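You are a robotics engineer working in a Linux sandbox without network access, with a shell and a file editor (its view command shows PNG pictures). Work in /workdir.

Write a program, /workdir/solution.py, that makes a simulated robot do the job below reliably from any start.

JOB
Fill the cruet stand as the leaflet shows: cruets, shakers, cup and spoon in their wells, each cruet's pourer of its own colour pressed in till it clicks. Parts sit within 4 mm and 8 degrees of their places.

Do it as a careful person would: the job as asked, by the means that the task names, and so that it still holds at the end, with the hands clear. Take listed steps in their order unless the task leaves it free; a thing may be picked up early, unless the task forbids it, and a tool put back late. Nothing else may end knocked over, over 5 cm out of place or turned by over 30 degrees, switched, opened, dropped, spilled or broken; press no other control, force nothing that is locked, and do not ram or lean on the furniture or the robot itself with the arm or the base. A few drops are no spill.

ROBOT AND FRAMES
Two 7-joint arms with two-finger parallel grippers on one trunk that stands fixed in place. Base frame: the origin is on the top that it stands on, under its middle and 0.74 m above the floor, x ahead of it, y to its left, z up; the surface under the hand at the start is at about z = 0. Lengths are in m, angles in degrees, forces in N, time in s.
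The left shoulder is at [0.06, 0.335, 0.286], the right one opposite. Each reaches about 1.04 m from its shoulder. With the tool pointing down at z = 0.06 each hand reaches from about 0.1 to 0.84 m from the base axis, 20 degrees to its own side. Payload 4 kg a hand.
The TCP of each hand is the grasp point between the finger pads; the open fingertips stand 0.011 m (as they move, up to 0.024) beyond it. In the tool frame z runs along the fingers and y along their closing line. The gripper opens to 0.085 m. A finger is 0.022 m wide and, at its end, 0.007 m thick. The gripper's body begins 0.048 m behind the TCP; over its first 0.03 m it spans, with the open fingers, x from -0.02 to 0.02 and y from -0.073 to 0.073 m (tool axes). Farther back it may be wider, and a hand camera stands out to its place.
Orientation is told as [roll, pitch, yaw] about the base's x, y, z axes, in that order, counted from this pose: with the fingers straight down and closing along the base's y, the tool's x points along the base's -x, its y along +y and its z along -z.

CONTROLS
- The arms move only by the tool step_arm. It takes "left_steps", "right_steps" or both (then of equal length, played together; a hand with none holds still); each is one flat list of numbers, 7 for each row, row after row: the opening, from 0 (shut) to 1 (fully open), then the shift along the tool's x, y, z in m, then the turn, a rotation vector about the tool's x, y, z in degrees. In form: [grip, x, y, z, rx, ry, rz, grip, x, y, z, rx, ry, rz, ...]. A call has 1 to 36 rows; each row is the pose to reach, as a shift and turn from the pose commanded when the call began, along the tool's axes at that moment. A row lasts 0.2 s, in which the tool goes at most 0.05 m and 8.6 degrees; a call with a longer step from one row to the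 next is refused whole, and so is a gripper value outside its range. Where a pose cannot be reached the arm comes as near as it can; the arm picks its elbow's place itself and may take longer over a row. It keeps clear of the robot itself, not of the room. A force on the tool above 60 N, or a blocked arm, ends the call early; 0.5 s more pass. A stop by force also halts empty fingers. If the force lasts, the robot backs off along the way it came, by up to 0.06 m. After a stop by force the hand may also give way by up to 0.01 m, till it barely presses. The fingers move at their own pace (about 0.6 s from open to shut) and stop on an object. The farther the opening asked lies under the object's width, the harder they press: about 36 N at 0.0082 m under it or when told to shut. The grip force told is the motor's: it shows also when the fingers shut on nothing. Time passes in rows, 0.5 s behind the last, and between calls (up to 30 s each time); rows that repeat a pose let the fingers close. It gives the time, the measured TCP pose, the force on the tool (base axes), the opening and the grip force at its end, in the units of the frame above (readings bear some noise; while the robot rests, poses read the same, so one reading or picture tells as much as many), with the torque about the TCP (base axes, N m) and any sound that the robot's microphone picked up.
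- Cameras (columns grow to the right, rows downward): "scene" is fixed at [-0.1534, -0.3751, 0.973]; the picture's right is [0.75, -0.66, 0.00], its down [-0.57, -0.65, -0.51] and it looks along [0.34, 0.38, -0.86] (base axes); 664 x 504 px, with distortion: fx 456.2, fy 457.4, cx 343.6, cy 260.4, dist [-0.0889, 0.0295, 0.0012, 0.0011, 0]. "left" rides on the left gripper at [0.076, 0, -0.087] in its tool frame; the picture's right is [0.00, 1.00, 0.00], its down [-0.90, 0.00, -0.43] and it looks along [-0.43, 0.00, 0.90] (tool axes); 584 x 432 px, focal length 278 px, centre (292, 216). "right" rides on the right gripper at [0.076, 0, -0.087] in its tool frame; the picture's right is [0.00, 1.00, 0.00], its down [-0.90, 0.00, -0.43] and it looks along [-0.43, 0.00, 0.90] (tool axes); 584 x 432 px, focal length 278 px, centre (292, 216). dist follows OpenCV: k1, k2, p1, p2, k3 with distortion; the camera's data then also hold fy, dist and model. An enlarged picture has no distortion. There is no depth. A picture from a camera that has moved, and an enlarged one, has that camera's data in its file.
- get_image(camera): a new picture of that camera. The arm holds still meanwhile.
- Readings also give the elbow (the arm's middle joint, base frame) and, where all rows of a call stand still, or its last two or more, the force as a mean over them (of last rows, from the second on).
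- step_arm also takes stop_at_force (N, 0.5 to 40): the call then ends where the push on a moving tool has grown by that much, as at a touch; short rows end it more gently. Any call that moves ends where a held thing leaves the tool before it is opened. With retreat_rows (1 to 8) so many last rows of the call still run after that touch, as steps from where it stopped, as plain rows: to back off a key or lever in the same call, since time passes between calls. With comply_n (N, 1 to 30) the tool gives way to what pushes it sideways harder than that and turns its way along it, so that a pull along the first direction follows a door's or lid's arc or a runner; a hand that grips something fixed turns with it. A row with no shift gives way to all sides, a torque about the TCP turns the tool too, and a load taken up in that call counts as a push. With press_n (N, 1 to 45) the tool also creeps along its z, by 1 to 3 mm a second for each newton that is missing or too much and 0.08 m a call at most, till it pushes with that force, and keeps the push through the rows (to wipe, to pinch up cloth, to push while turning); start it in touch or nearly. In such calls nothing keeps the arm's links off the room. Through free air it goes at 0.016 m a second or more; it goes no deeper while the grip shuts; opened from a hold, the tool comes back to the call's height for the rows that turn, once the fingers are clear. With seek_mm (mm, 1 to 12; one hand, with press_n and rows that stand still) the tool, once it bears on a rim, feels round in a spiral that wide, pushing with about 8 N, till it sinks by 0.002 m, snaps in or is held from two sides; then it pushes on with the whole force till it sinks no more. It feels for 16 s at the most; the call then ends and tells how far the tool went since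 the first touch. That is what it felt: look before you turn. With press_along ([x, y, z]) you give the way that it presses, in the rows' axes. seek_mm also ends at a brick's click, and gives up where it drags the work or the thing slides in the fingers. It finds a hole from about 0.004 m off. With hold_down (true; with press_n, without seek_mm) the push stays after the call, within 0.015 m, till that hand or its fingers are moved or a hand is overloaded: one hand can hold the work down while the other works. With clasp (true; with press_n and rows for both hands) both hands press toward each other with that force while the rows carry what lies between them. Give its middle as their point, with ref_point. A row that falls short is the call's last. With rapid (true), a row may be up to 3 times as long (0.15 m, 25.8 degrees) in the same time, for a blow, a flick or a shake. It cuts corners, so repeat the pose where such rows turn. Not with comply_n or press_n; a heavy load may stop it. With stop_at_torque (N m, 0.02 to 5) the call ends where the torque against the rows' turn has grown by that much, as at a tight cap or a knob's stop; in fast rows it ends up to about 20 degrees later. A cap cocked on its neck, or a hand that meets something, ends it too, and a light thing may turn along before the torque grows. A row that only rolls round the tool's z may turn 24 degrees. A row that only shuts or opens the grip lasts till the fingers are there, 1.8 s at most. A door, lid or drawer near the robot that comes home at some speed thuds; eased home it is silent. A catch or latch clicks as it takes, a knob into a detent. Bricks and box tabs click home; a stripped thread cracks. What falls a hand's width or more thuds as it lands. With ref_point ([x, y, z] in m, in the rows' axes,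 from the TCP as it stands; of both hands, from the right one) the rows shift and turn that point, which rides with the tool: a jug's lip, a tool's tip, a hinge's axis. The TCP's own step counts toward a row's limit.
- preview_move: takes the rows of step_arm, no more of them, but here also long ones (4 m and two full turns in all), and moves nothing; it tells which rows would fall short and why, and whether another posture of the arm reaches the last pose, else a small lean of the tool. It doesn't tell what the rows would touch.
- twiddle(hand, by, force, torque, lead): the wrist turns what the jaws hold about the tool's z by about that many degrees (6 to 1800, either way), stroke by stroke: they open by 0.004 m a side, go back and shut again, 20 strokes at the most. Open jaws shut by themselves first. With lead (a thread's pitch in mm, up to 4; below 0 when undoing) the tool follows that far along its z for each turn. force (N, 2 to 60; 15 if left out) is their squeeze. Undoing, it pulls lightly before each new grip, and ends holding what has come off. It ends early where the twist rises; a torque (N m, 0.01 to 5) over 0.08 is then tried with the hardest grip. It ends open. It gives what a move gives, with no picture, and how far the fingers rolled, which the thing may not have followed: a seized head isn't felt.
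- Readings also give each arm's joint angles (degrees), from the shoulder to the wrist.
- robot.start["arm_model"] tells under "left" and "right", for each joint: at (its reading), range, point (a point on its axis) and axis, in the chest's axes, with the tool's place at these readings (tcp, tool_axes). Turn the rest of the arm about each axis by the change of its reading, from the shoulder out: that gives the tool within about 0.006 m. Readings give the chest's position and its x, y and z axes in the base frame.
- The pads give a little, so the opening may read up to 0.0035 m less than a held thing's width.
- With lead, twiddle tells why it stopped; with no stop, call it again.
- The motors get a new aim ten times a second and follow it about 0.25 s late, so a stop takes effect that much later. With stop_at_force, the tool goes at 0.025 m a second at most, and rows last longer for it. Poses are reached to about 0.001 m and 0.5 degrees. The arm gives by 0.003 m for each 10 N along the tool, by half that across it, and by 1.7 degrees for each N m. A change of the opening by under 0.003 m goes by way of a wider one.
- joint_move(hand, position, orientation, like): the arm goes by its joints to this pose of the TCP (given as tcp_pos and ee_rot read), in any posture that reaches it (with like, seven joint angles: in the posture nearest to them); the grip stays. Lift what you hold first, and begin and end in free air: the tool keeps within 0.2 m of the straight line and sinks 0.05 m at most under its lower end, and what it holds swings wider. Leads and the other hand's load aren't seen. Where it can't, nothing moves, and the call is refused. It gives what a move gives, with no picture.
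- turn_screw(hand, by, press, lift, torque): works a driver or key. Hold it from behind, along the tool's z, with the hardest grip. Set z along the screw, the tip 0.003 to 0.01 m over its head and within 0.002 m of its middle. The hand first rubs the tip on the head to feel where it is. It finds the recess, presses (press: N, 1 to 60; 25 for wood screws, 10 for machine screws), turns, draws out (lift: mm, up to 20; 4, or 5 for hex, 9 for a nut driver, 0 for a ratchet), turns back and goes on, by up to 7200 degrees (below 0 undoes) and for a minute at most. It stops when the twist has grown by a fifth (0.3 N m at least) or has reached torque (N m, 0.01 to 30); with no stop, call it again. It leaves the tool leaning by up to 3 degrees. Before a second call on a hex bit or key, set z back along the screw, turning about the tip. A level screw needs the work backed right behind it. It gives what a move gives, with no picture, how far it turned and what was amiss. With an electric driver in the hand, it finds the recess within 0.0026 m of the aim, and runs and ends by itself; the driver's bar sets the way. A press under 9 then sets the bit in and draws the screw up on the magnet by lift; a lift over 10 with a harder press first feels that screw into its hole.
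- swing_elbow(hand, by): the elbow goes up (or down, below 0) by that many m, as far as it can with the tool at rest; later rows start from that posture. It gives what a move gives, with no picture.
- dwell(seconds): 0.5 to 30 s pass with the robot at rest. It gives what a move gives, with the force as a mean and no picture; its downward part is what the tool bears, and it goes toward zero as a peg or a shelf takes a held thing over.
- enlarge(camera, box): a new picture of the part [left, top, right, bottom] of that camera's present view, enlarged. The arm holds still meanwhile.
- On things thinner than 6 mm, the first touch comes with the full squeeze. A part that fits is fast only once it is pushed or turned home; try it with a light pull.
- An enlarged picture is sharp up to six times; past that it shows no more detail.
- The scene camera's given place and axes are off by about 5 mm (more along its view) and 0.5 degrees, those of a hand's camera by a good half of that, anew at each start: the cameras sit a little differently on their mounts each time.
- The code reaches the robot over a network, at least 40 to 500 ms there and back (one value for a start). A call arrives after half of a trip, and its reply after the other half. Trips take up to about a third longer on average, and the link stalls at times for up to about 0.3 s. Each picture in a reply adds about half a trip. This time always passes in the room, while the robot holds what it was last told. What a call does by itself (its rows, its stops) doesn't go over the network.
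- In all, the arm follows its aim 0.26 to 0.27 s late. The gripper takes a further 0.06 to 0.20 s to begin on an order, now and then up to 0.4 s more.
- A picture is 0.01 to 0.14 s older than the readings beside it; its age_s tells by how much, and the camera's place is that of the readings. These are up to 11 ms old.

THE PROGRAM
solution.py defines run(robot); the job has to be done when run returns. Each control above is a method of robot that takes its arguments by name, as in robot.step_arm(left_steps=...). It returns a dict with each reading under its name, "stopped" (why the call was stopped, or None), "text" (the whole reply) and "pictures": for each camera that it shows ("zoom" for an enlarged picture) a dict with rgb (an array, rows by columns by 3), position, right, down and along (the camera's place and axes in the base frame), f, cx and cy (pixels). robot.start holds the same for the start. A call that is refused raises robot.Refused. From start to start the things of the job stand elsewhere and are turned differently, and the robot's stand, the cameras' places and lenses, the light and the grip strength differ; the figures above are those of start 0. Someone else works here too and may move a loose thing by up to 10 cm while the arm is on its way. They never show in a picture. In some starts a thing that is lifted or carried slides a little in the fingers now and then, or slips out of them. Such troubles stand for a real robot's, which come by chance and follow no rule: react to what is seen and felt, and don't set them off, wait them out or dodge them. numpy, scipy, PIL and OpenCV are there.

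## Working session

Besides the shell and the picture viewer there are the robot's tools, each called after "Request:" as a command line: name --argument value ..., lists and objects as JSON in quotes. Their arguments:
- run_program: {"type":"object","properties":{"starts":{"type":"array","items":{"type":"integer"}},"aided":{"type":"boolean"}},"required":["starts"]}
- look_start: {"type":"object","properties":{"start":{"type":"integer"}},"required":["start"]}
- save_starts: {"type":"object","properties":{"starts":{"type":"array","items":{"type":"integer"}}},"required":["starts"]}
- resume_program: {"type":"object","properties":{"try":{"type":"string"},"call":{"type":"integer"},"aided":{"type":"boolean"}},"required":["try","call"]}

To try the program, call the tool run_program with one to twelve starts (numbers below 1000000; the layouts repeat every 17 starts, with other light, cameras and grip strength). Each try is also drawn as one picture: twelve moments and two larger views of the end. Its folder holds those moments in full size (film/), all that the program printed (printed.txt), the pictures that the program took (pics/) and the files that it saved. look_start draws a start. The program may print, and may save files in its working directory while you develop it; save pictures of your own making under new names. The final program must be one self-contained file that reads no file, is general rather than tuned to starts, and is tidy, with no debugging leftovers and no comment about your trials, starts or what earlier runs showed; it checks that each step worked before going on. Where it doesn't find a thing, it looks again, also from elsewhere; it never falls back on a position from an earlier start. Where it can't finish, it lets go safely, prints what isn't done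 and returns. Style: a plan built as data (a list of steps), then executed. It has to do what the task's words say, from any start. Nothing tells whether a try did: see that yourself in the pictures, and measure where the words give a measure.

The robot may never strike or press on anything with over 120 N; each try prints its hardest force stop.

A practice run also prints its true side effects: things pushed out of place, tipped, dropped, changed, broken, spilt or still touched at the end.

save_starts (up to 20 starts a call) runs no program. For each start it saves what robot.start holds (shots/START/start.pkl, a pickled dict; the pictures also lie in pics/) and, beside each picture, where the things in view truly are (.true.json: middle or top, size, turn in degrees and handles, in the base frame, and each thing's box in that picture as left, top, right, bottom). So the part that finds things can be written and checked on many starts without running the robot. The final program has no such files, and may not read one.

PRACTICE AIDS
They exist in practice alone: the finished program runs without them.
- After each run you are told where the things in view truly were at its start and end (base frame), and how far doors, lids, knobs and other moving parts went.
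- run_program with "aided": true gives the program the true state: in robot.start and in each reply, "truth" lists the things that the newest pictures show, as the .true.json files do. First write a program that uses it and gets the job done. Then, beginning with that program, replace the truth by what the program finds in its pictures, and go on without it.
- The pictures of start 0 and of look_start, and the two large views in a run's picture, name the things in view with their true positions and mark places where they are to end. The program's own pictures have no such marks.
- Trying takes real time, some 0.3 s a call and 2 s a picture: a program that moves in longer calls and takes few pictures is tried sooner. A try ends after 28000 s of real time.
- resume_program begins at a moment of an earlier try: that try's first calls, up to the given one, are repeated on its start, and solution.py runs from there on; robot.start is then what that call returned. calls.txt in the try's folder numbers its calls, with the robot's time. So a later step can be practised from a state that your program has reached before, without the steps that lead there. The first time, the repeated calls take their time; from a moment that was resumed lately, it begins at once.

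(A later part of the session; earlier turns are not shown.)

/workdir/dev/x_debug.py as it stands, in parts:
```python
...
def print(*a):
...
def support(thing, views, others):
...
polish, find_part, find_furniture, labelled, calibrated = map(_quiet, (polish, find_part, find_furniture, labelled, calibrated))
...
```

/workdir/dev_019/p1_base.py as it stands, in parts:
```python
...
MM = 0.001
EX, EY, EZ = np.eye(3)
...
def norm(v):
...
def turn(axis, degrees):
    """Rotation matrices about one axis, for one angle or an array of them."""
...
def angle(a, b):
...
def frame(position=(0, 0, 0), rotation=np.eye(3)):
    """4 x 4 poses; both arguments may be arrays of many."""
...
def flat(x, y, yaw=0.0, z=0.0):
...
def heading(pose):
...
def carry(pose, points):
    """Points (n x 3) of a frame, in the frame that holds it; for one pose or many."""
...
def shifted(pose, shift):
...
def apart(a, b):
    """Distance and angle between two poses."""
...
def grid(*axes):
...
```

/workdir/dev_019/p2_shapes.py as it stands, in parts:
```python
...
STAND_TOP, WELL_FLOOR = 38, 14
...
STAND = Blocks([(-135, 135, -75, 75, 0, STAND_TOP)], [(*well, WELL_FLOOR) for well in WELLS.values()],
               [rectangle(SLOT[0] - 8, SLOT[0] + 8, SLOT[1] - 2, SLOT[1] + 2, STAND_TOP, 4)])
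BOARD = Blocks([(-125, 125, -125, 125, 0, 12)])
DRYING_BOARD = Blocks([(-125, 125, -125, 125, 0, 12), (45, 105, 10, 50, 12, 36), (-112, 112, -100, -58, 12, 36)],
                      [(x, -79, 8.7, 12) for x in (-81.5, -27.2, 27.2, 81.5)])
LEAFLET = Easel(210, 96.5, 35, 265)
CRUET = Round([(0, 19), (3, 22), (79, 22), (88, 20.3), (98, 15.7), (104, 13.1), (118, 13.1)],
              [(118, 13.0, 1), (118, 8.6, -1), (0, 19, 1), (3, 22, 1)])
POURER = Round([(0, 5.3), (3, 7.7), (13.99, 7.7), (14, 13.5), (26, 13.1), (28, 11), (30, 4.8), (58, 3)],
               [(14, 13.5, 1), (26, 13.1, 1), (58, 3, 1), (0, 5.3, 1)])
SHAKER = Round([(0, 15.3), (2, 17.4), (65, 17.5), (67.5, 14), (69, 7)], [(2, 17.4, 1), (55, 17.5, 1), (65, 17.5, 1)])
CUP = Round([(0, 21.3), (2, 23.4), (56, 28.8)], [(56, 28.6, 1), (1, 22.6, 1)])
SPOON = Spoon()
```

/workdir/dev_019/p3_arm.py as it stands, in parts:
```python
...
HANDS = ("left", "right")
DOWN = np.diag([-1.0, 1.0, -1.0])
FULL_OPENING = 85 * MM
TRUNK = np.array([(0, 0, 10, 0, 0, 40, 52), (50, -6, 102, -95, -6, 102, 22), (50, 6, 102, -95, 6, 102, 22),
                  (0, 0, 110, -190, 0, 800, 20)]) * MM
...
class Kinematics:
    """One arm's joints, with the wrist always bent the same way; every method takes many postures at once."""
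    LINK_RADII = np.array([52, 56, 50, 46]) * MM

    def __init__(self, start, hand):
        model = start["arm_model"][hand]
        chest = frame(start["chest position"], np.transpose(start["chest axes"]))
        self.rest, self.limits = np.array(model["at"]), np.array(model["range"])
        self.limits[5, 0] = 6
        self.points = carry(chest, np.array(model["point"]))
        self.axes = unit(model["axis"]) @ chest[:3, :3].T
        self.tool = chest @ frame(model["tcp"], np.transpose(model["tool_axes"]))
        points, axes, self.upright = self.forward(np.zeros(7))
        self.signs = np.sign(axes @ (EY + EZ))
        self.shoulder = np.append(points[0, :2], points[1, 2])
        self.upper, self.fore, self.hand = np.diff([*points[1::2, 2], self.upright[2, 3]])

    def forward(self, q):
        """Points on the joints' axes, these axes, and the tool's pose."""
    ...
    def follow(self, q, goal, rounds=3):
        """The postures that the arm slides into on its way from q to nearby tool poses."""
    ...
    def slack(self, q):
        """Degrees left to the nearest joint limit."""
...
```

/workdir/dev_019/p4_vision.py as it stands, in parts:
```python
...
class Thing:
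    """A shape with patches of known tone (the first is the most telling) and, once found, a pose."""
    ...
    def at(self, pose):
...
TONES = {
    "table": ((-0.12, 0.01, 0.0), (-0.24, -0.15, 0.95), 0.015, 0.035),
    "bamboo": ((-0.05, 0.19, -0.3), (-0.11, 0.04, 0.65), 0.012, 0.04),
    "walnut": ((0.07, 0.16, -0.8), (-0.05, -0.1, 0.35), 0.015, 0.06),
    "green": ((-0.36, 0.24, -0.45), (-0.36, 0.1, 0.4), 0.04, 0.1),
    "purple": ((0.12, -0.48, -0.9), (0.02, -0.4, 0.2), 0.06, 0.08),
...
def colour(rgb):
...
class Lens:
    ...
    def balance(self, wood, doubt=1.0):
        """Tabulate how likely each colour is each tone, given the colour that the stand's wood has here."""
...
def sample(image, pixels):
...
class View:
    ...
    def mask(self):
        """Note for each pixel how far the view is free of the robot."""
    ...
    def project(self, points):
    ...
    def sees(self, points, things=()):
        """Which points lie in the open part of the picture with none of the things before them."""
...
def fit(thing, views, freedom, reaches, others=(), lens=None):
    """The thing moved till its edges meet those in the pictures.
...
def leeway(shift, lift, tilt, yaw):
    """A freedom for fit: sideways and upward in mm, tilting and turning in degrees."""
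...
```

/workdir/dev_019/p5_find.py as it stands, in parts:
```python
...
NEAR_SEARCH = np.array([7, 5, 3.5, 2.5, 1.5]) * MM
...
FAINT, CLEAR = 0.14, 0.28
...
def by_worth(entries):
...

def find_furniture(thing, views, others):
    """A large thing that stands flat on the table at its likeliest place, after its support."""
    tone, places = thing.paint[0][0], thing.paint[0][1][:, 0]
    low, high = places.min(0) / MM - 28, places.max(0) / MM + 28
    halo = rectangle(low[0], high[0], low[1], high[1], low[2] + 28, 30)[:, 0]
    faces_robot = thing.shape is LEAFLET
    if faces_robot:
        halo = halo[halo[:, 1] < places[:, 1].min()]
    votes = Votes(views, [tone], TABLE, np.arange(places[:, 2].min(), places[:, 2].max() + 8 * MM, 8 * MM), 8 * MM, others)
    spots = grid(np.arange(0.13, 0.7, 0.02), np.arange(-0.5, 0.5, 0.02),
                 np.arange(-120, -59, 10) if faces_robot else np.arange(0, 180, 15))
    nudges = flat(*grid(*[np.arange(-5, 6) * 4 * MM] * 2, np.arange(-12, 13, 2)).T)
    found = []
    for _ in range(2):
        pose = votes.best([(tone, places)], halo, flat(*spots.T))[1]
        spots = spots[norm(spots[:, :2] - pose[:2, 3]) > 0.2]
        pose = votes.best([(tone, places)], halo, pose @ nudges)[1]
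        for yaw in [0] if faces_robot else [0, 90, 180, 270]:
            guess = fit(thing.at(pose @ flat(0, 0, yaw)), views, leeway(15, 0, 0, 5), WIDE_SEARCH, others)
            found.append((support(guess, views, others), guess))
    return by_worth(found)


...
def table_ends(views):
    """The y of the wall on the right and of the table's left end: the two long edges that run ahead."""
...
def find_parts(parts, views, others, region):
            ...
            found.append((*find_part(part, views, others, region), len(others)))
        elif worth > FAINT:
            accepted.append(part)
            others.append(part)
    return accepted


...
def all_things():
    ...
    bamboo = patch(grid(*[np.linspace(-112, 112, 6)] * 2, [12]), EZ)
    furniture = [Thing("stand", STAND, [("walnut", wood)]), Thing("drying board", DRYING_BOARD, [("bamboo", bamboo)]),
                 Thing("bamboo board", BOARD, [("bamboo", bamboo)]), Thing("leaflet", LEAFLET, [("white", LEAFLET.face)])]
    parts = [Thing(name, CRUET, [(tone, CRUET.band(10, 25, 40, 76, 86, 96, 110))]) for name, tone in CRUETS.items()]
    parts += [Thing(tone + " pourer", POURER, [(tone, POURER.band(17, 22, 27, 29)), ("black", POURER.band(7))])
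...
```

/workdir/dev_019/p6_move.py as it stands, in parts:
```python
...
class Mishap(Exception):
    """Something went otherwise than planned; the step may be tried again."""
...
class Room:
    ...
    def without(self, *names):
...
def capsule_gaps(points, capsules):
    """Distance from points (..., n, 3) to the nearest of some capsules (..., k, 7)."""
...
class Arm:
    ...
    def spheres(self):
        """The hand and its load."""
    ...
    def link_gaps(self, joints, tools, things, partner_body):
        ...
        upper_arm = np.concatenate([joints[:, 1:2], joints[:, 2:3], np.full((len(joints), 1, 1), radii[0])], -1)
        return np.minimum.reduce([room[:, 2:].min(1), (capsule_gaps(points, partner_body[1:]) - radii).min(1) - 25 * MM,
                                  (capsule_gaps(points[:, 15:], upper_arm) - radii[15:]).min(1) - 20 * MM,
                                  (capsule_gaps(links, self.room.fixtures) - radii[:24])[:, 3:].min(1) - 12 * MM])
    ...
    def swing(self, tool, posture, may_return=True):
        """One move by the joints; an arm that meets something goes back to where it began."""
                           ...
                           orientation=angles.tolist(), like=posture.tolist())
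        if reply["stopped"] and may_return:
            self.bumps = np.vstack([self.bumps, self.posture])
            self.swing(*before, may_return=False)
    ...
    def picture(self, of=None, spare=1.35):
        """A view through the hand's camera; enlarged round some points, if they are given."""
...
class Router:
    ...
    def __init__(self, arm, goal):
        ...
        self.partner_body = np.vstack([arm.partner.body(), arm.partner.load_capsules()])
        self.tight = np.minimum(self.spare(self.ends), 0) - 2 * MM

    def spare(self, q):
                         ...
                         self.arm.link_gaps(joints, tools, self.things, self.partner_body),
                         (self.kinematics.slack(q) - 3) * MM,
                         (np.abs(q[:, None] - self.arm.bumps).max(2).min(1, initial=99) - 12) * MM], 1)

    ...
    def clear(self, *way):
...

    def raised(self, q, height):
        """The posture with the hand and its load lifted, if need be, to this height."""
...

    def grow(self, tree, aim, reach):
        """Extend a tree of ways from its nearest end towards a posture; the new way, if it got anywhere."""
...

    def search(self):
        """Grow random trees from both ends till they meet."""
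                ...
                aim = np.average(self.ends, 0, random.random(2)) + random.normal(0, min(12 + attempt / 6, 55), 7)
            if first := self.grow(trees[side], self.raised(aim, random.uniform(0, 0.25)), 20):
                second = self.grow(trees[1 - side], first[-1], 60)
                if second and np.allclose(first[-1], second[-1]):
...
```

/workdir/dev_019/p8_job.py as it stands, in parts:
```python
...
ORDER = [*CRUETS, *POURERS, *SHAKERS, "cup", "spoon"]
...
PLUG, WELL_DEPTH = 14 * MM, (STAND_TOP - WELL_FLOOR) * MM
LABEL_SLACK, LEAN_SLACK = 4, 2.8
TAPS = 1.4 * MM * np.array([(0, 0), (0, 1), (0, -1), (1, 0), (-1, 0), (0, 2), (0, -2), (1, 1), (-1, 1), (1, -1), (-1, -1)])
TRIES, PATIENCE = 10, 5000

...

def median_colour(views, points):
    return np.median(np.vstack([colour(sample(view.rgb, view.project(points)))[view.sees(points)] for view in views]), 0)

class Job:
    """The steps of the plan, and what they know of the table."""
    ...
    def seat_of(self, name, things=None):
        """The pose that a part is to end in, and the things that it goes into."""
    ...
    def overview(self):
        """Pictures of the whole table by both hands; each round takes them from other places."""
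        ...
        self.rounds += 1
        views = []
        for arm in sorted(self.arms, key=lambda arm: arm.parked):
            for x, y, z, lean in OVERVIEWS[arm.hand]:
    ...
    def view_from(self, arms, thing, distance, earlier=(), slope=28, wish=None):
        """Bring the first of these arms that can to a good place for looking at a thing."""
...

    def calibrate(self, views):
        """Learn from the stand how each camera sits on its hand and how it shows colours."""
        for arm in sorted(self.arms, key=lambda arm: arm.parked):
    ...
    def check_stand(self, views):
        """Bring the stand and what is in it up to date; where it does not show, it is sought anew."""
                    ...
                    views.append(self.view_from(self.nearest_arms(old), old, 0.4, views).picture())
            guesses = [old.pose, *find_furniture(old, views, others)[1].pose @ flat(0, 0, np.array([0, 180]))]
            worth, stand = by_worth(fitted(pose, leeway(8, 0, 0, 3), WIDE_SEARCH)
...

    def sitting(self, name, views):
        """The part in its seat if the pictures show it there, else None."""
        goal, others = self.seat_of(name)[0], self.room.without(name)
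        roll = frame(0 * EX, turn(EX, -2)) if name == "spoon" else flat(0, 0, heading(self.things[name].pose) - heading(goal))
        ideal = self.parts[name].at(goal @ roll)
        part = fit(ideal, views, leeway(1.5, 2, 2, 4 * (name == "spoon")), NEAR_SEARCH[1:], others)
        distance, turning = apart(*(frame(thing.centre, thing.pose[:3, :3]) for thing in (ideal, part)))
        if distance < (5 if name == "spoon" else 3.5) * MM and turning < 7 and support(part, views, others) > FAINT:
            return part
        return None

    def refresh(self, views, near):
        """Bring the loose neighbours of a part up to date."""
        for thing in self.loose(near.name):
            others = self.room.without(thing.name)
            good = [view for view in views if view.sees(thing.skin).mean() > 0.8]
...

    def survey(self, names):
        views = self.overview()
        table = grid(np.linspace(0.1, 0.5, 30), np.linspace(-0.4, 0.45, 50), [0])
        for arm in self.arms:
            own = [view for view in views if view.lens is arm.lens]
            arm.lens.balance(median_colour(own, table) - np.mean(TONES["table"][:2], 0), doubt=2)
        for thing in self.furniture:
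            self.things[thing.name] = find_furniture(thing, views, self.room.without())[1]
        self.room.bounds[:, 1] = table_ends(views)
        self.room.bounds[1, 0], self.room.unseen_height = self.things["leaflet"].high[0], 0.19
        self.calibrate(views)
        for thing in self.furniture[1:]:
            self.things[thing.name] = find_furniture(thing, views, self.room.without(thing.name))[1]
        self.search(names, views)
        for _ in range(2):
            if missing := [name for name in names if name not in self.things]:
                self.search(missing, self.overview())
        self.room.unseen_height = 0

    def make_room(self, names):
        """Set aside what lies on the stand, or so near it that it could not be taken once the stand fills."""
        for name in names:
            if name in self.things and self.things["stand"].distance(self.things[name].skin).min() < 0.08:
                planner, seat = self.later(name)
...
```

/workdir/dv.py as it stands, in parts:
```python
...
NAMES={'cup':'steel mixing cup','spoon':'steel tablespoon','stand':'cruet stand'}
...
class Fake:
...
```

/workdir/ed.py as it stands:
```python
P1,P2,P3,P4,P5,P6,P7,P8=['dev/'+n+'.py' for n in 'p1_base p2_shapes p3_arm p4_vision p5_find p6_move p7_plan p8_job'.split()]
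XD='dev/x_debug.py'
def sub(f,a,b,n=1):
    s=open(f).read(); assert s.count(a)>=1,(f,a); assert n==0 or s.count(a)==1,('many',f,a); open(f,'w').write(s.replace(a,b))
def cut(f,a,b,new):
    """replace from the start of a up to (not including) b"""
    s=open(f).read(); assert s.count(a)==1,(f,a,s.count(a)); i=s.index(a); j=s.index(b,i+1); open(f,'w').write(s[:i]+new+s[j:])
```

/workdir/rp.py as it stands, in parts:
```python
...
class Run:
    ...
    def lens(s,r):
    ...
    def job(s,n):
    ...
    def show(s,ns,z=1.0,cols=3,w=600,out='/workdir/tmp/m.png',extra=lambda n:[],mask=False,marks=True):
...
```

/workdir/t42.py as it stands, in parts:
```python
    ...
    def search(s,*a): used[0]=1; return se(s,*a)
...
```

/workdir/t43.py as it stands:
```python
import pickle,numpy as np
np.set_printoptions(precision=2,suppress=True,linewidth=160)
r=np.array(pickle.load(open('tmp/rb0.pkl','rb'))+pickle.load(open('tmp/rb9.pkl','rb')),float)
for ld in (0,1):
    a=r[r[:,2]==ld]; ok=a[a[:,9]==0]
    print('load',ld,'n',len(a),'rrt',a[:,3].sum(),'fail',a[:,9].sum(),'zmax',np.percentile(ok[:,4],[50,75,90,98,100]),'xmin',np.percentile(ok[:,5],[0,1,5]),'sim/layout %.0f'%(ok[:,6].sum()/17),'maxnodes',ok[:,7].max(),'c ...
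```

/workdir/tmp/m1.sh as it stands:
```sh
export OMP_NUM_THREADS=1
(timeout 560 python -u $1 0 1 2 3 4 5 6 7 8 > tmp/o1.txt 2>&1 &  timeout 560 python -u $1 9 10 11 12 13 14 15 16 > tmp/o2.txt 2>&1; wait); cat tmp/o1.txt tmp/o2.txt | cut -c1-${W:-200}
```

```bash
cd /workdir && python - <<'E'
from ed import *
sub(P3,'''    """One arm's joints, with the wrist always bent the same way; every method takes many postures at once."""''',
'''    """One arm's joints, with elbow and wrist always bent the same way; every method takes many postures at once."""''')
sub(P3,"        self.limits[5, 0] = 6\n","        self.limits[2], self.limits[5, 0] = (-112, 112), 6\n")
sub(P6,"""        self.tight = np.minimum""","""        self.ceiling = 0.66 if arm.load is None else 0.38
        self.tight = np.minimum""")
sub(P6,"""                         (self.kinematics.slack(q) - 3) * MM,
""","""                         np.minimum(tools[:, 0, 3] - 0.04, self.ceiling - tools[:, 2, 3]),
                         (self.kinematics.slack(q) - 3) * MM,
""")
cut(P6,"    def raised(self, q, height):","    def grow(",'''    def drawn(self, q, places, heights):
        """These postures with the hand drawn over some places, and the lowest of hand and load to some heights."""
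        for _ in range(4):
            tools = self.kinematics.forward(q)[2]
            lows = (carry(tools, self.spheres[:, :3])[..., 2] - self.spheres[:, 3]).min(-1)
            lacks = np.column_stack([places - tools[:, :2, 3], heights - lows])
            q = self.kinematics.follow(q, shifted(tools, lacks / np.maximum(norm(lacks) / 0.12, 1)[:, None]), 2)
        return q

    def plain_ways(self):
        """Ways up, across and down, the best first: a load stays as low as it can."""
        tools = self.kinematics.forward(self.ends)[2]
        lows = (carry(tools, self.spheres[:, :3])[..., 2] - self.spheres[:, 3]).min(-1)
        count = int(np.abs(np.diff(self.ends, axis=0)).max() / 30) + 2
        heights = (0.15, 0.2, 0.26, 0.32, 0.09, 0) if self.arm.load is None else (0.04, 0.065, 0.09, 0.125, 0.16, 0.2, 0.24, 0)
        for height in heights:
            levels = np.maximum(lows, height)
            ends = self.drawn(self.ends, tools[:, :2, 3], levels)
            if self.arm.load is None:
                yield [self.ends[0], *ends, self.ends[1]]
            for bulge in (0, 0.12, -0.1):
                places = np.linspace(*tools[:, :2, 3], count) + np.sin(np.linspace(0, np.pi, count))[:, None] * [bulge, 0]
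                yield [self.ends[0], *self.drawn(np.linspace(*ends, count), places, np.linspace(*levels, count)), self.ends[1]]

    def way(self, direct):
        """A way, or None."""
        if not (way := next((way for way in self.plain_ways() if direct and self.clear(*way)), None)):
            way = self.search()
            for _ in range(50 if way else 0):
                i, j = sorted(self.arm.random.choice(len(way), 2, replace=False))
                if j > i + 1 and self.clear(way[i], way[j]):
                    del way[i + 1:j]
        return way and way[:1] + [b for a, b in itertools.pairwise(way) if np.abs(b - a).max() > 0.5 or b is way[-1]]

''')
cut(P6,"            if first := self.grow(trees[side]","                second = self.grow",'''            place = self.kinematics.forward(aim)[2][:2, 3]
            aim = self.drawn(aim[None], np.clip(place, [0.15, -0.4], [0.55, 0.5]), random.uniform(0.04, self.ceiling - 0.15))
            if first := self.grow(trees[side], aim[0], 20):
''')
E
W=200 bash tmp/m1.sh t41.py
```

```text
0 sim1408 cpu37 watch 56/70  adj:bal10 adj:lem8 spo>rest:r90/45 spo:r60/14 adj:spo5 OK
1 sim1522 cpu43 watch 59/67  bal>rest:l125/44 adj:bal180 adj:lem15 adj:syr20 spo>rest:r75/14 spo:l30/14 adj:spo5 OK
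2 sim1558 cpu23 watch 58/76  adj:oil8 adj:lem27 gre>rest:l90/27 pep>rest:l110/35 spo:l60/45 adj:spo5 OK
3 sim1483 cpu56 watch 54/72  spo>rest:r90/14 adj:oil38 yel>rest:r90/27 spo:r30/14 adj:spo5 OK
4 sim1619 cpu41 watch 54/70  bal>rest:l125/44 adj:bal25 sal>rest:l90/35 spo>rest:r110/14 spo:r52/14 adj:spo5 OK
5 sim1316 cpu26 watch 54/74  adj:syr17 pep>rest:l90/35 spo:r37/14 adj:spo5 OK
6 sim1388 cpu36 watch 55/77  bal>rest:l90/44 adj:oil75 nowatch:gre spo:r60/14 adj:spo5 OK
7 sim1475 cpu36 watch 57/65  sal>rest:r45/35 bal>rest:l90/44 adj:bal7 !the right arm finds no way spo>rest:r90/14 spo:l37/14 adj:spo5 OK
8 sim1230 cpu44 watch 59/70  nowatch:syr adj:syr15 nowatch:ora spo:r60/45 adj:spo5 OK
9 sim1293 cpu25 watch 60/68  adj:bal25 pep>rest:l90/35 spo:r30/14 adj:spo5 OK
10 sim1478 cpu49 watch 56/70  adj:bal12 adj:syr13 spo>rest:r90/14 spo:r37/14 adj:spo5 OK
11 sim1513 cpu30 watch 57/71  lem>rest:l90/44 adj:oil20 adj:syr4 sal>rest:r110/35 spo>rest:r110/14 spo:l37/14 adj:spo5 OK
12 sim1530 cpu42 watch 54/77  spo>rest:l75/14 oil>rest:l90/44 adj:oil9 adj:bal16 adj:lem11 spo:r37/14 adj:spo5 OK
13 sim1413 cpu32 watch 57/68  lem>rest:l90/44 adj:lem20 spo>rest:l90/14 spo:r37/14 adj:spo5 OK
14 sim1517 cpu42 watch 57/63  lem>rest:l90/44 sal>rest:l135/35 spo>rest:r90/14 spo:r45/14 adj:spo5 OK
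15 sim1267 cpu25 watch 57/75  adj:lem60 adj:syr6 spo:l45/14 adj:spo5 OK
16 sim1567 cpu30 watch 50/77  lem>rest:l90/44 adj:lem15 pep>rest:l90/35 spo>rest:r75/14 spo:l45/14 adj:spo5 OK
```

```bash
cd /workdir && bash tmp/m1.sh t42.py; python t43.py
```

```text
FAIL 0 94 right spoon [ 23.  37. -53. 127.  49.  55.  84.] [ 137.   81.   59.  105.   36.   49. -136.]
FAIL 1 115 right None [ 43. -13.  26.  74.  12.  93. -13.] [126.   1.   0. 127.  33.  82. -20.]
FAIL 1 116 right None [ 43. -13.  26.  74.  12.  93. -13.] [138.  21.   0. 127.  34.  82. 142.]
FAIL 1 117 right None [ 43. -13.  26.  74.  12.  93. -13.] [ 55.  14. -80. 124.  40.  91.  88.]
FAIL 3 97 right cup [ 11.  47.  20.  80. -16.  65.  10.] [ 136.   73.   47.   91.   23.   67. -129.]
FAIL 4 77 right green pourer [ 24.  33.  57. 133. -30.  26.  54.] [ 132.   88.   72.   98.   24.   39. -119.]
FAIL 5 81 right None [-65. -15. -41.  72. -19.  95.  17.] [-42. -66. -94.  65. -24. 103.  56.]
FAIL 6 54 right None [-65. -15. -41.  72. -19.  95.  17.] [-24. -63. -88.  88. -10.  72. -44.]
FAIL 6 55 right None [-65. -15. -41.  72. -19.  95.  17.] [-24. -62. -87.  89. -10.  72.  17.]
FAIL 7 89 right None [-38. -11. -27.  73.  -9.  92.   8.] [ 143.   72.   47.   90.   15.   52. -121.]
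FAIL 8 66 left None [-64. -10. -32.  71. -18.  94.  26.] [-31. -58. -92.  56. -19. 102.  41.]
FAIL 8 67 left None [-64. -10. -32.  71. -18.  94.  26.] [-28. -67. -97.  53. -11. 102. -28.]
FAIL 8 92 left None [  3.  50. -58.  57.  -1.  98. -22.] [147.  46.  41.  73.  23.  91. -24.]
FAIL 8 93 left None [  3.  50. -58.  57.  -1.  98. -22.] [160.  66.  87.  74. -10.  89.   6.]
FAIL 10 71 left None [-142.   24.   73.  120.   28.   78.  146.] [ -7.  17.  44. 115. -32.  54.   9.]
FAIL 10 104 left None [-63. -10. -32.  71. -18.  94.  26.] [   8.  -64.  -83.  121.   -8.   66. -113.]
FAIL 10 106 left None [-64.  66. -90.  91.  10.  93.   2.] [ 15. -22. -90. 122.  20.  69.  68.]
FAIL 12 88 left None [-63. -10. -32.  71. -18.  94.  26.] [-30. -60. -88.  79.  -9.  76. 139.]
FAIL 13 73 left None [-63. -10. -31.  72. -18.  94.  26.] [-30. -59. -88.  74.  -7.  82. -42.]
FAIL 14 99 right spoon [ 12.  32.   0. 110.  -2.  37.  24.] [ 139.   78.   44.   95.   42.   65. -143.]
FAIL 14 101 left None [ 52. -17.  43.  73.  15.  93.  -4.] [ 142.   74.   83.   95.  -22.   52. -101.]
FAIL 15 63 left None [ 52. -29. -59. 119.  16.  88. 134.] [-64. -10. -32.  71. -18.  94.  26.]
load 0 n 1829 rrt 77.0 fail 18.0 zmax [0.31 0.56 0.56 0.56 0.65] xmin [-0.03  0.08  0.15] sim/layout 832 maxnodes 19.0 cpu/layout 7.5 max 5.9
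load 1 n 239 rrt 17.0 fail 4.0 zmax [0.13 0.17 0.2  0.23 0.27] xmin [0.09 0.09 0.14] sim/layout 160 maxnodes 12.0 cpu/layout 4.1 max 10.6
```

```bash
cd /workdir && python - <<'E'
from ed import *
cut(P6,"    def plain_ways(self):","    def way(self, direct):",'''    def plain_ways(self):
        """Ways up, across and down, the best first: a load stays as low as it can, an empty hand goes straight."""
        tools = self.kinematics.forward(self.ends)[2]
        lows = (carry(tools, self.spheres[:, :3])[..., 2] - self.spheres[:, 3]).min(-1)
        fine, bulges = int(np.ptp(self.ends, axis=0).max() / 30) + 3, (0, 0.12, -0.1)
        if self.arm.load is None:
            choices = itertools.product((2, fine), (0.15, 0.2, 0.26, 0.32, 0.09, 0), bulges)
        else:
            choices = itertools.product([fine], (0.04, 0.065, 0.09, 0.125, 0.16, 0.2, 0.24, 0), bulges)
        for count, height, bulge in choices:
            if count > 2 or not bulge:
                places = np.linspace(*tools[:, :2, 3], count) + np.sin(np.linspace(0, np.pi, count))[:, None] * [bulge, 0]
                across = self.drawn(np.linspace(*self.ends, count), places, np.linspace(*np.maximum(lows, height), count))
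                yield [self.ends[0], *across, self.ends[1]]

''')
sub(P6,"""        return np.minimum.reduce([room[:, 2:].min(1), (capsule_gaps(points, partner_body[1:]) - radii).min(1) - 25 * MM,
""","""        return np.minimum.reduce([room[:, 2:].min(1), joints[:, 2, 0] - ELBOW_REAR,
                                  (capsule_gaps(points, partner_body[1:]) - radii).min(1) - 25 * MM,
""")
sub(P3,"FULL_OPENING = 85 * MM\n","FULL_OPENING, ELBOW_REAR = 85 * MM, -0.14\n")
sub(P6,"""        if reply["stopped"] and may_return:
""","""        if reply["stopped"] and "left the tool" in reply["stopped"]:
            self.swing(tool, posture, may_return)
        elif reply["stopped"] and may_return:
""")
E
grep -n "def swing" -A12 dev/p6_move.py; W=200 bash tmp/m1.sh t41.py | cut -c1-150
```

```text
197:    def swing(self, tool, posture, may_return=True):
198-        """One move by the joints; an arm that meets something goes back to where it began."""
199-        angles, before = Rotation.from_matrix(tool[:3, :3] @ DOWN).as_euler("xyz", degrees=True), (self.tool, self.posture)
200-        reply = self.order("joint_move", hand=self.hand, position=tool[:3, 3].tolist(),
201-                           orientation=angles.tolist(), like=posture.tolist())
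202-        if reply["stopped"] and "left the tool" in reply["stopped"]:
203-            self.swing(tool, posture, may_return)
204-        elif reply["stopped"] and may_return:
205-            self.bumps = np.vstack([self.bumps, self.posture])
206-            self.swing(*before, may_return=False)
207-            raise Mishap(f"the {self.hand} arm was stopped on its way")
208-
209-    def rows(self, rows, **options):
0 sim1431 cpu34 watch 56/70  adj:bal10 adj:lem8 spo>rest:r90/45 spo:r60/14 adj:spo5 OK
1 sim1506 cpu48 watch 60/67  bal>rest:l125/44 adj:bal180 adj:lem15 adj:syr20 spo>rest:r75/14 nowatch:spo spo:l30/14 adj:spo5 OK
2 sim1567 cpu26 watch 58/76  adj:oil8 adj:lem27 gre>rest:l90/27 pep>rest:l110/35 spo:l60/45 adj:spo5 OK
3 sim1519 cpu52 watch 55/72  spo>rest:r90/14 adj:oil38 yel>rest:r90/27 spo:r30/14 adj:spo5 OK
4 sim1637 cpu31 watch 54/70  bal>rest:l125/44 adj:bal25 sal>rest:l90/35 spo>rest:r110/14 spo:r52/14 adj:spo5 OK
5 sim1329 cpu25 watch 52/74  adj:syr17 pep>rest:l90/35 spo:r37/14 adj:spo5 OK
6 sim1430 cpu24 watch 54/77  bal>rest:l90/44 oil>rest:l75/44 spo:r60/14 adj:spo5 OK
7 sim1475 cpu26 watch 57/65  sal>rest:r45/35 bal>rest:l90/44 adj:bal7 spo>rest:r90/14 spo:l37/14 adj:spo5 OK
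8 sim1284 cpu27 watch 60/72  nowatch:syr adj:syr15 spo:r60/45 adj:spo5 OK
9 sim1321 cpu26 watch 60/68  adj:bal25 pep>rest:l90/35 spo:r30/14 adj:spo5 OK
10 sim1428 cpu52 watch 56/70  adj:bal12 adj:syr13 spo>rest:r90/14 spo:r37/14 adj:spo5 OK
11 sim1522 cpu36 watch 57/71  lem>rest:l90/44 adj:oil20 adj:syr4 sal>rest:r110/35 spo>rest:r110/14 spo:l37/14 adj:spo5 OK
12 sim1542 cpu40 watch 54/77  spo>rest:l75/14 oil>rest:l90/44 adj:oil9 adj:bal16 adj:lem11 spo:r37/14 adj:spo5 OK
13 sim1400 cpu26 watch 54/68  lem>rest:l90/44 adj:lem20 spo>rest:l90/14 spo:r37/14 adj:spo5 OK
14 sim1517 cpu24 watch 58/75  lem>rest:l90/44 sal>rest:l135/35 spo>rest:r90/14 spo:r45/14 adj:spo5 OK
15 sim1276 cpu22 watch 58/75  adj:lem60 adj:syr6 nowatch:yel spo:l45/14 adj:spo5 OK
16 sim1557 cpu25 watch 50/77  lem>rest:l90/44 adj:lem15 pep>rest:l90/35 spo>rest:r75/14 spo:l45/14 adj:spo5 OK
```

```bash
cd /workdir && bash tmp/m1.sh t42.py; python t43.py
```

```text
FAIL 1 115 right None [ 43. -13.  26.  74.  12.  93. -13.] [126.   1.   0. 127.  33.  82. -20.]
FAIL 1 116 right None [ 43. -13.  26.  74.  12.  93. -13.] [138.  21.   0. 127.  34.  82. 142.]
FAIL 1 117 right None [ 43. -13.  26.  74.  12.  93. -13.] [ 55.  14. -80. 124.  40.  91.  88.]
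FAIL 1 118 right None [ 43. -13.  26.  74.  12.  93. -13.] [ 52.  12. -83. 126.  38.  89. -31.]
FAIL 5 93 left None [-63. -10. -32.  71. -18.  94.  26.] [ 60. -32. -74. 136.  27.  67. -82.]
FAIL 10 101 left None [-63. -10. -32.  71. -18.  94.  26.] [ 15. -22. -90. 122.  20.  69.  68.]
FAIL 10 103 left None [-64.  66. -90.  91.  10.  93.   2.] [-160.    7.   80.  125.   30.   77.   49.]
FAIL 10 104 left None [-64.  66. -90.  91.  10.  93.   2.] [ 75. -39. -49. 126.  14.  80.  31.]
FAIL 15 62 left None [-64. -10. -32.  71. -18.  94.  26.] [ 53. -29. -57. 120.  16.  89. 104.]
FAIL 15 63 left None [-64. -10. -32.  71. -18.  94.  26.] [ 42. -38. -56. 120.  11.  85. 148.]
load 0 n 1815 rrt 74.0 fail 10.0 zmax [0.31 0.56 0.56 0.56 0.63] xmin [-0.03  0.09  0.15] sim/layout 816 maxnodes 10.0 cpu/layout 4.7 max 4.8
load 1 n 236 rrt 9.0 fail 0.0 zmax [0.13 0.17 0.2  0.21 0.28] xmin [0.08 0.09 0.14] sim/layout 174 maxnodes 13.0 cpu/layout 1.1 max 2.6
```

```bash
cd /workdir && python - <<'E'
from ed import *
sub(P6,"""        return way and way[:1] + [b for a, b in itertools.pairwise(way) if np.abs(b - a).max() > 0.5 or b is way[-1]]
""","""        return way and [way[0], *(q for q in way[1:-1] if np.abs(q - self.ends).max(1).min() > 0.5), way[-1]]
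""")
sub(P6,"np.minimum(tools[:, 0, 3] - 0.04, self.ceiling - tools[:, 2, 3]),","self.ceiling - tools[:, 2, 3],")
sub(P6,"""[room[:, 2:].min(1), joints[:, 2, 0] - ELBOW_REAR,
""","""[room[:, 2:].min(1), joints[:, 2, 0] - ELBOW_REAR, tools[:, 0, 3] - HAND_REAR,
""")
sub(P3,"FULL_OPENING, ELBOW_REAR = 85 * MM, -0.14\n","FULL_OPENING = 85 * MM\nELBOW_REAR, HAND_REAR = -0.14, 0.01\n")

# survey
cut(P8,"    def calibrate(self, views):","    def search(self",'''    def balance(self, views):
        """Learn from the stand's wood how each camera shows colours."""
        wood = carry(self.things["stand"].pose, grid(np.linspace(-130, 130, 40), [-70, -12, -8, 72], [STAND_TOP + 0.5]) * MM)
        for arm in self.arms:
            arm.lens.balance(median_colour([view for view in views if view.lens is arm.lens], wood))

    def calibrate(self, views):
        """Learn from the stand how each camera sits on its hand."""
        for arm in sorted(self.arms, key=lambda arm: arm.parked):
            for yaw, distance in ((180, 0.44), (90, 0.32), (-90, 0.35)):
                self.view_from([arm], self.things["stand"], distance,
                               wish=lambda tools, _: angle(tools[:, :3, 0], turn(EZ, yaw) @ -EX) / 8)
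                views.append(arm.picture())
        self.things["stand"] = calibrated(find_furniture(self.things["stand"], views, [], self.room.bounds)[1], views)
        for view in views:
            view.mask()

    def furnish(self, views, furniture):
        """Find these large things; whether they all show plainly."""
        plain = True
        for thing in furniture:
            worth, self.things[thing.name] = find_furniture(thing, views, self.room.without(thing.name), self.room.bounds)
            plain &= worth > FAINT
        return plain

''')
sub(P8,"find_furniture(old, views, others)[1]","find_furniture(old, views, others, self.room.bounds)[1]")
cut(P8,"        for thing in self.furniture:\n            self.things[thing.name] = find_furniture(thing, views, self.room.without())[1]","        self.search(names, views)\n",'''        self.room.bounds[:, 1] = table_ends(views)
        for _ in range(3):
            plain = self.furnish(views, self.furniture[:1])
            self.balance(views)
            if self.furnish(views, self.furniture[1:2]) and plain:
                break
            views += self.overview()
        else:
            raise Mishap("the stand and its leaflet are not to be found")
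        self.room.bounds[1, 0], self.room.unseen_height = self.things["leaflet"].high[0], 0.19
        self.calibrate(views)
        self.balance(views)
        self.furnish(views, self.furniture[1:])
        self.room.bounds[1, 0] = self.things["leaflet"].high[0]
''')
sub(P5,"""    furniture = [Thing("stand", STAND, [("walnut", wood)]), Thing("drying board", DRYING_BOARD, [("bamboo", bamboo)]),
                 Thing("bamboo board", BOARD, [("bamboo", bamboo)]), Thing("leaflet", LEAFLET, [("white", LEAFLET.face)])]
""","""    furniture = [Thing("stand", STAND, [("walnut", wood)]), Thing("leaflet", LEAFLET, [("white", LEAFLET.face)]),
                 Thing("drying board", DRYING_BOARD, [("bamboo", bamboo)]), Thing("bamboo board", BOARD, [("bamboo", bamboo)])]
""")
sub(P5,"def find_furniture(thing, views, others):","def find_furniture(thing, views, others, bounds):")
sub(P5,"""    nudges = flat(""","""    spots = spots[(spots[:, 1] > bounds[0, 1] + 0.06) & (spots[:, 1] < bounds[1, 1] - 0.06)]
    nudges = flat(""")
E
cat > t44.py <<'E'
"""replay the survey's first pass on recorded views"""
from rp import *
import os
class Stop(Exception): pass
for d in sys.argv[1:]:
    R=Run(d); j=Job(Fake(R.S)); T={}
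    for r in R.recs[:14]: T.update(r['truth'])
    V=[R.view(n,False) for n in range(8)]
    for a in j.arms:
        a.lens=[v.lens for v in V if v.hand==a.hand][0]
        for v in V:
            if v.hand==a.hand: v.lens=a.lens
    j.overview=lambda: list(V); out=[]
    import dv; ff=find_furniture
    def f2(*a):
        w,t=ff(*a); out.append('%s %.2f e%.0f'%(t.name[:4],w,norm((t.centre-T[NAMES.get(t.name,t.name)]['centre'])[:2])*1e3)); return w,t
    dv.find_furniture=f2
    def stop(*a): raise Stop
    j.calibrate=stop
    try: j.survey(ORDER)
    except (Stop,Mishap) as e: print(d,*out,e)
    dv.find_furniture=ff
E
export OMP_NUM_THREADS=1; (python t44.py $(cd runs; ls -d 018_start*) > tmp/o1.txt 2>&1 & python t44.py $(cd runs; ls -d 019_start*) > tmp/o2.txt 2>&1; wait); cat tmp/o1.txt tmp/o2.txt | tail -30
```

```text
018_start0 stan 0.50 e4 leaf 0.37 e4 
018_start1 stan 0.57 e1 leaf 0.40 e3 
018_start12 stan 0.51 e7 leaf 0.37 e7 
018_start13 stan 0.56 e0 leaf 0.34 e1 
018_start2 stan 0.27 e12 leaf 0.37 e3 
018_start3 stan 0.48 e5 leaf 0.35 e1 
018_start4 stan 0.40 e1 leaf 0.35 e3 
018_start6 stan 0.46 e2 leaf 0.39 e1 
018_start7 stan 0.49 e5 leaf 0.36 e5 
018_start9 stan 0.32 e6 leaf 0.33 e12 
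019_start34 stan 0.51 e2 leaf 0.37 e3 
019_start35 stan 0.48 e5 leaf 0.22 e42 
019_start36 stan 0.53 e4 leaf 0.28 e10 
019_start37 stan 0.42 e3 leaf 0.36 e1 
019_start38 stan 0.49 e1 leaf 0.38 e2 
019_start41 stan 0.47 e4 leaf 0.39 e1 
019_start42 stan 0.41 e2 leaf 0.28 e4 
019_start44 stan 0.35 e6 leaf 0.12 e118 stan 0.06 e473 leaf 0.04 e342 stan 0.12 e366 leaf 0.04 e366 the stand and its leaflet are not to be found
019_start46 stan 0.53 e2 leaf 0.38 e3 
019_start47 stan 0.50 e2 leaf 0.38 e2 
019_start49 stan 0.56 e2 leaf 0.38 e1 
019_start50 stan 0.56 e1 leaf 0.37 e7 
```

```bash
cd /workdir && cat > t45.py <<'E'
from rp import *
for d in sys.argv[1:]:
    R=Run(d); V=[R.view(n,False) for n in range(8)]; j=R.job(9); st=j.things['stand']
    wood=carry(st.pose, grid(np.linspace(-130, 130, 40), [-70, -12, -8, 72], [STAND_TOP + 0.5]) * MM)
    for h in HANDS:
        own=[v for v in V if v.hand==h]; b=[r['balance'][0] for r in R.recs if r.get('hand')==h and r['balance']]
        print(d,h,[int(v.sees(wood).sum()) for v in own],median_colour(own,wood),'table-based',b[0],'final',b[-1])
R.show(range(8),cols=4,w=450,marks=False,extra=lambda n:[R.job(20).things[k] for k in ('stand','leaflet')])
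E
python t45.py 019_start35 019_start44
```

```text
019_start35 left [96, 12, 151, 148] [0.41 0.48 4.57] table-based [0.42 0.45 4.61] final [0.4  0.43 4.59]
019_start35 right [125, 146, 160, 160] [0.34 0.41 4.65] table-based [0.37 0.41 4.62] final [0.34 0.39 4.66]
019_start44 left [128, 157, 160, 160] [0.26 0.36 5.03] table-based [0.43 0.42 4.71] final [0.41 0.45 4.73]
019_start44 right [139, 155, 107, 160] [0.39 0.43 4.77] table-based [0.4  0.4  4.77] final [0.4  0.43 4.79]
```

View /workdir/tmp/m.png

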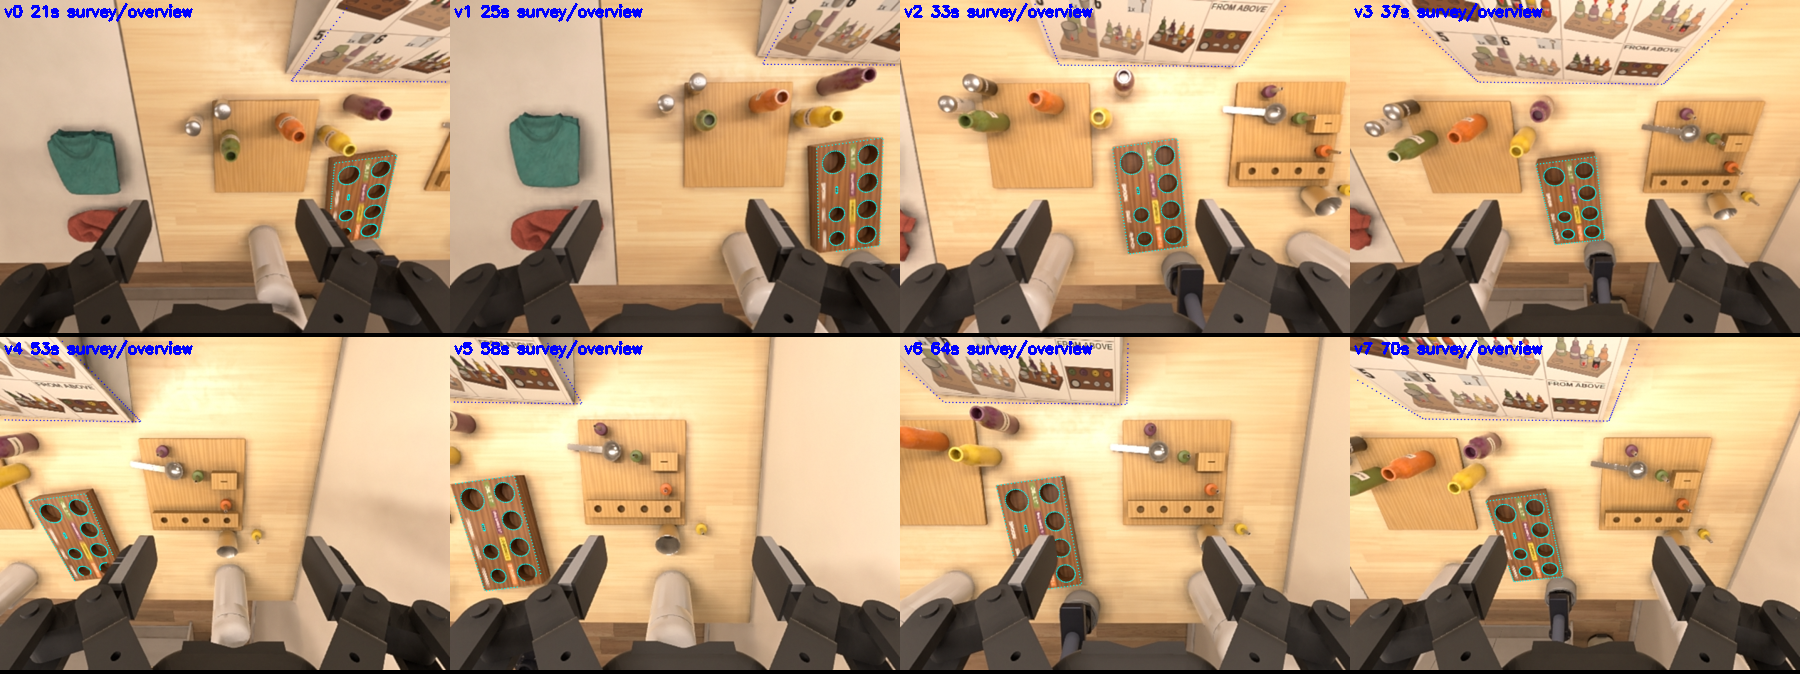

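```bash
cd /workdir && python - <<'E'
from ed import *
cut(P8,"    def balance(self, views):","    def calibrate(self",'''    def balance(self, views, points, tone=0, doubt=1):
        """Learn how each camera shows colours, from points whose tone is known."""
        for arm in self.arms:
            colours = [colour(sample(view.rgb, view.project(points)))[view.sees(points)] for view in views if view.lens is arm.lens]
            arm.lens.balance(np.median(np.vstack(colours), 0) - tone, doubt)

''')
cut(P8,"def median_colour(views, points):","class Job:","")
sub(P8,'''        """Learn from the stand how each camera sits on its hand."""''','''        """Learn from the stand how each camera sits on its hand and how it shows colours."""''')
sub(P8,"""        for view in views:
            view.mask()
""","""        for view in views:
            view.mask()
        wood = grid(np.linspace(-130, 130, 40), [-70, -12, -8, 72], [STAND_TOP + 0.5]) * MM
        self.balance(views, carry(self.things["stand"].pose, wood))
""")
cut(P8,"    def survey(self, names):","        self.search(names, views)\n",'''    def survey(self, names):
        """Find the table's ends, the furniture and the parts."""
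        views, table = [], grid(np.linspace(0.1, 0.5, 30), np.linspace(-0.4, 0.45, 50), [0])
        for doubt in (2, 1.5, 3):
            views += self.overview()
            self.balance(views, table, np.mean(TONES["table"][:2], 0), doubt)
            self.room.bounds[:, 1] = table_ends(views)
            self.things.clear()
            if self.furnish(views, self.furniture[:2]):
                break
        else:
            raise Mishap("the stand and its leaflet are not to be found")
        self.room.bounds[1, 0], self.room.unseen_height = self.things["leaflet"].high[0], 0.19
        self.calibrate(views)
        self.furnish(views, self.furniture[1:])
        self.room.bounds[1, 0] = self.things["leaflet"].high[0]
''')
E
export OMP_NUM_THREADS=1; (python t44.py $(cd runs; ls -d 018_start*) > tmp/o1.txt 2>&1 & python t44.py $(cd runs; ls -d 019_start*) > tmp/o2.txt 2>&1; wait); cat tmp/o1.txt tmp/o2.txt | tail -30
```

```text
018_start0 stan 0.50 e4 leaf 0.36 e4 
018_start1 stan 0.57 e1 leaf 0.34 e9 
018_start12 stan 0.51 e7 leaf 0.34 e7 
018_start13 stan 0.56 e0 leaf 0.34 e1 
018_start2 stan 0.27 e12 leaf 0.37 e3 
018_start3 stan 0.48 e5 leaf 0.37 e3 
018_start4 stan 0.40 e1 leaf 0.33 e4 
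018_start6 stan 0.46 e2 leaf 0.39 e1 
018_start7 stan 0.49 e5 leaf 0.33 e5 
018_start9 stan 0.32 e6 leaf 0.32 e12 
019_start34 stan 0.51 e2 leaf 0.35 e3 
019_start35 stan 0.48 e5 leaf 0.35 e6 
019_start36 stan 0.53 e4 leaf 0.34 e2 
019_start37 stan 0.42 e3 leaf 0.37 e1 
019_start38 stan 0.49 e1 leaf 0.38 e2 
019_start41 stan 0.47 e4 leaf 0.37 e1 
019_start42 stan 0.41 e2 leaf 0.16 e40 
019_start44 stan 0.35 e6 leaf 0.32 e4 
019_start46 stan 0.53 e2 leaf 0.34 e3 
019_start47 stan 0.50 e2 leaf 0.36 e2 
019_start49 stan 0.56 e2 leaf 0.35 e1 
019_start50 stan 0.56 e1 leaf 0.39 e5 
```

```bash
cd /workdir && python - <<'E'
from ed import *
cut(P8,"    def sitting(self, name, views):","    def refresh(self",'''    def sitting(self, name, views):
        """The part in its seat if the pictures show it there, else None."""
        goal, others, found = self.seat_of(name)[0], self.room.without(name), [(FAINT, None)]
        if name == "spoon":
            spins, freedom = turn(EX, [-4.8, -2.4, 0]), leeway(1, 0.1, 1.5, 4)
        else:
            spins, freedom = turn(EZ, [heading(self.things[name].pose) - heading(goal)]), leeway(1.5, 2, 2, 0)
        for pose in goal @ frame(0 * EX, spins):
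            ideal = self.parts[name].at(pose)
            part = fit(ideal, views, freedom, NEAR_SEARCH[1:], others)
            if norm(part.centre - ideal.centre) < 3.5 * MM and apart(part.pose, pose)[1] < 7:
                found.append((support(part, views, others), part))
        return by_worth(found)[1]

''')
sub(P8,"""        views = []
        for needed in (None, CLEAR, 0.24, 0.18):""","""        views, strictness = [], STRICTNESS[self.parts[name].shape]
        for needed in (None, CLEAR, 0.24, 0.18):""")
sub(P8,"""            if worth > FAINT:
                self.things[name] = found
            if worth > needed and""","""            if worth > FAINT * strictness:
                self.things[name] = found
            if worth > needed * strictness and""")
sub(P8,"LABEL_SLACK, LEAN_SLACK = 4, 2.8\n","LABEL_SLACK, LEAN_SLACK = 4, 2.8\nSTRICTNESS = {CRUET: 1.2, POURER: 1.2, SHAKER: 1.2, CUP: 1, SPOON: 1.55}\n")
E
cat > t46.py <<'E'
"""sitting() on recorded views, for all parts truly seated or not"""
from rp import *
import re,dv
sup=support; last=[]
def s2(*a): r=sup(*a); last.append(r); return r
dv.support=s2
for d in sys.argv[1:]:
    R=Run(d); out=[]; seen=set()
    for l in open(R.dir+'/log.txt'):
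        m=re.search(r'support spoon@.*\[v(\d+)(,v\d+,v\d+,|\.\.)v(\d+)\]',l)
        if not m or m.group(1) in seen: continue
        seen.add(m.group(1)); a,b=int(m.group(1)),int(m.group(3)); j=R.job(b); t=R.recs[b]['truth']['steel tablespoon']
        if abs(t['centre'][2]-.0805)>.002: continue
        V=[R.view(n) for n in range(a,b+1)]; j.check_stand(V[::2]); last.clear(); p=j.sitting('spoon',V)
        out.append('v%d NONE%s'%(a,np.round(last,2)) if p is None else 'v%d %.1f/%d e%.1f s%.2f'%(a,90-angle(p.pose[:3,2],j.seat_of('spoon')[0][:3,1]),t['tilt'],norm(p.centre-t['centre'])*1e3,max(last)))
    if d=='019_start35':
        V=[R.view(n) for n in range(207,211)]; j=R.job(210); last.clear(); p=j.sitting('spoon',V); out.append('X %s'%(p and (90-angle(p.pose[:3,2],j.seat_of('spoon')[0][:3,1]),np.round(last,2)),))
    print(d[4:],' | '.join(out))
E
export OMP_NUM_THREADS=1; (python t46.py $(cd runs; ls -d 018_start*) > tmp/o1.txt 2>&1 & python t46.py $(cd runs; ls -d 019_start*) > tmp/o2.txt 2>&1; wait); cat tmp/o1.txt tmp/o2.txt | tail -30 | cut -c1-220
```

```text
  File "/workdir/dev/p6_move.py", line 200, in swing
    reply = self.order("joint_move", hand=self.hand, position=tool[:3, 3].tolist(),
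                       orientation=angles.tolist(), like=posture.tolist())
  File "/workdir/dev/p6_move.py", line 168, in order
    reply = getattr(self.robot, control)(**arguments)
            ~~~~~~~^^^^^^^^^^^^^^^^^^^^^
AttributeError: 'Fake' object has no attribute 'joint_move'
start34 
start35 v202 4.8/5 e1.4 s0.21 | v207 NONE[0.13 0.13 0.12] | v271 4.4/5 e1.3 s0.23 | v276 -0.2/0 e2.0 s0.22 | v285 0.4/0 e2.1 s0.30 | X None
start36 v212 NONE[0.11 0.13 0.1 ] | v219 1.1/1 e2.0 s0.19 | v230 1.4/1 e2.1 s0.23
Traceback (most recent call last):
  File "/workdir/t46.py", line 14, in <module>
    V=[R.view(n) for n in range(a,b+1)]; j.check_stand(V[::2]); last.clear(); p=j.sitting('spoon',V)
                                         ~~~~~~~~~~~~~^^^^^^^^
  File "/workdir/dev/p8_job.py", line 168, in check_stand
    views.append(self.view_from(self.nearest_arms(old), old, 0.4, views).picture())
                 ~~~~~~~~~~~~~~^^^^^^^^^^^^^^^^^^^^^^^^^^^^^^^^^^^^^^^^^
  File "/workdir/dev/p8_job.py", line 107, in view_from
    arm.travel(*spot)
    ~~~~~~~~~~^^^^^^^
  File "/workdir/dev/p6_move.py", line 191, in travel
    self.swing(tool, posture)
    ~~~~~~~~~~^^^^^^^^^^^^^^^
  File "/workdir/dev/p6_move.py", line 200, in swing
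    reply = self.order("joint_move", hand=self.hand, position=tool[:3, 3].tolist(),
  File "/workdir/dev/p6_move.py", line 168, in order
    reply = getattr(self.robot, control)(**arguments)
            ~~~~~~~^^^^^^^^^^^^^^^^^^^^^
AttributeError: 'Fake' object has no attribute 'joint_move'
```

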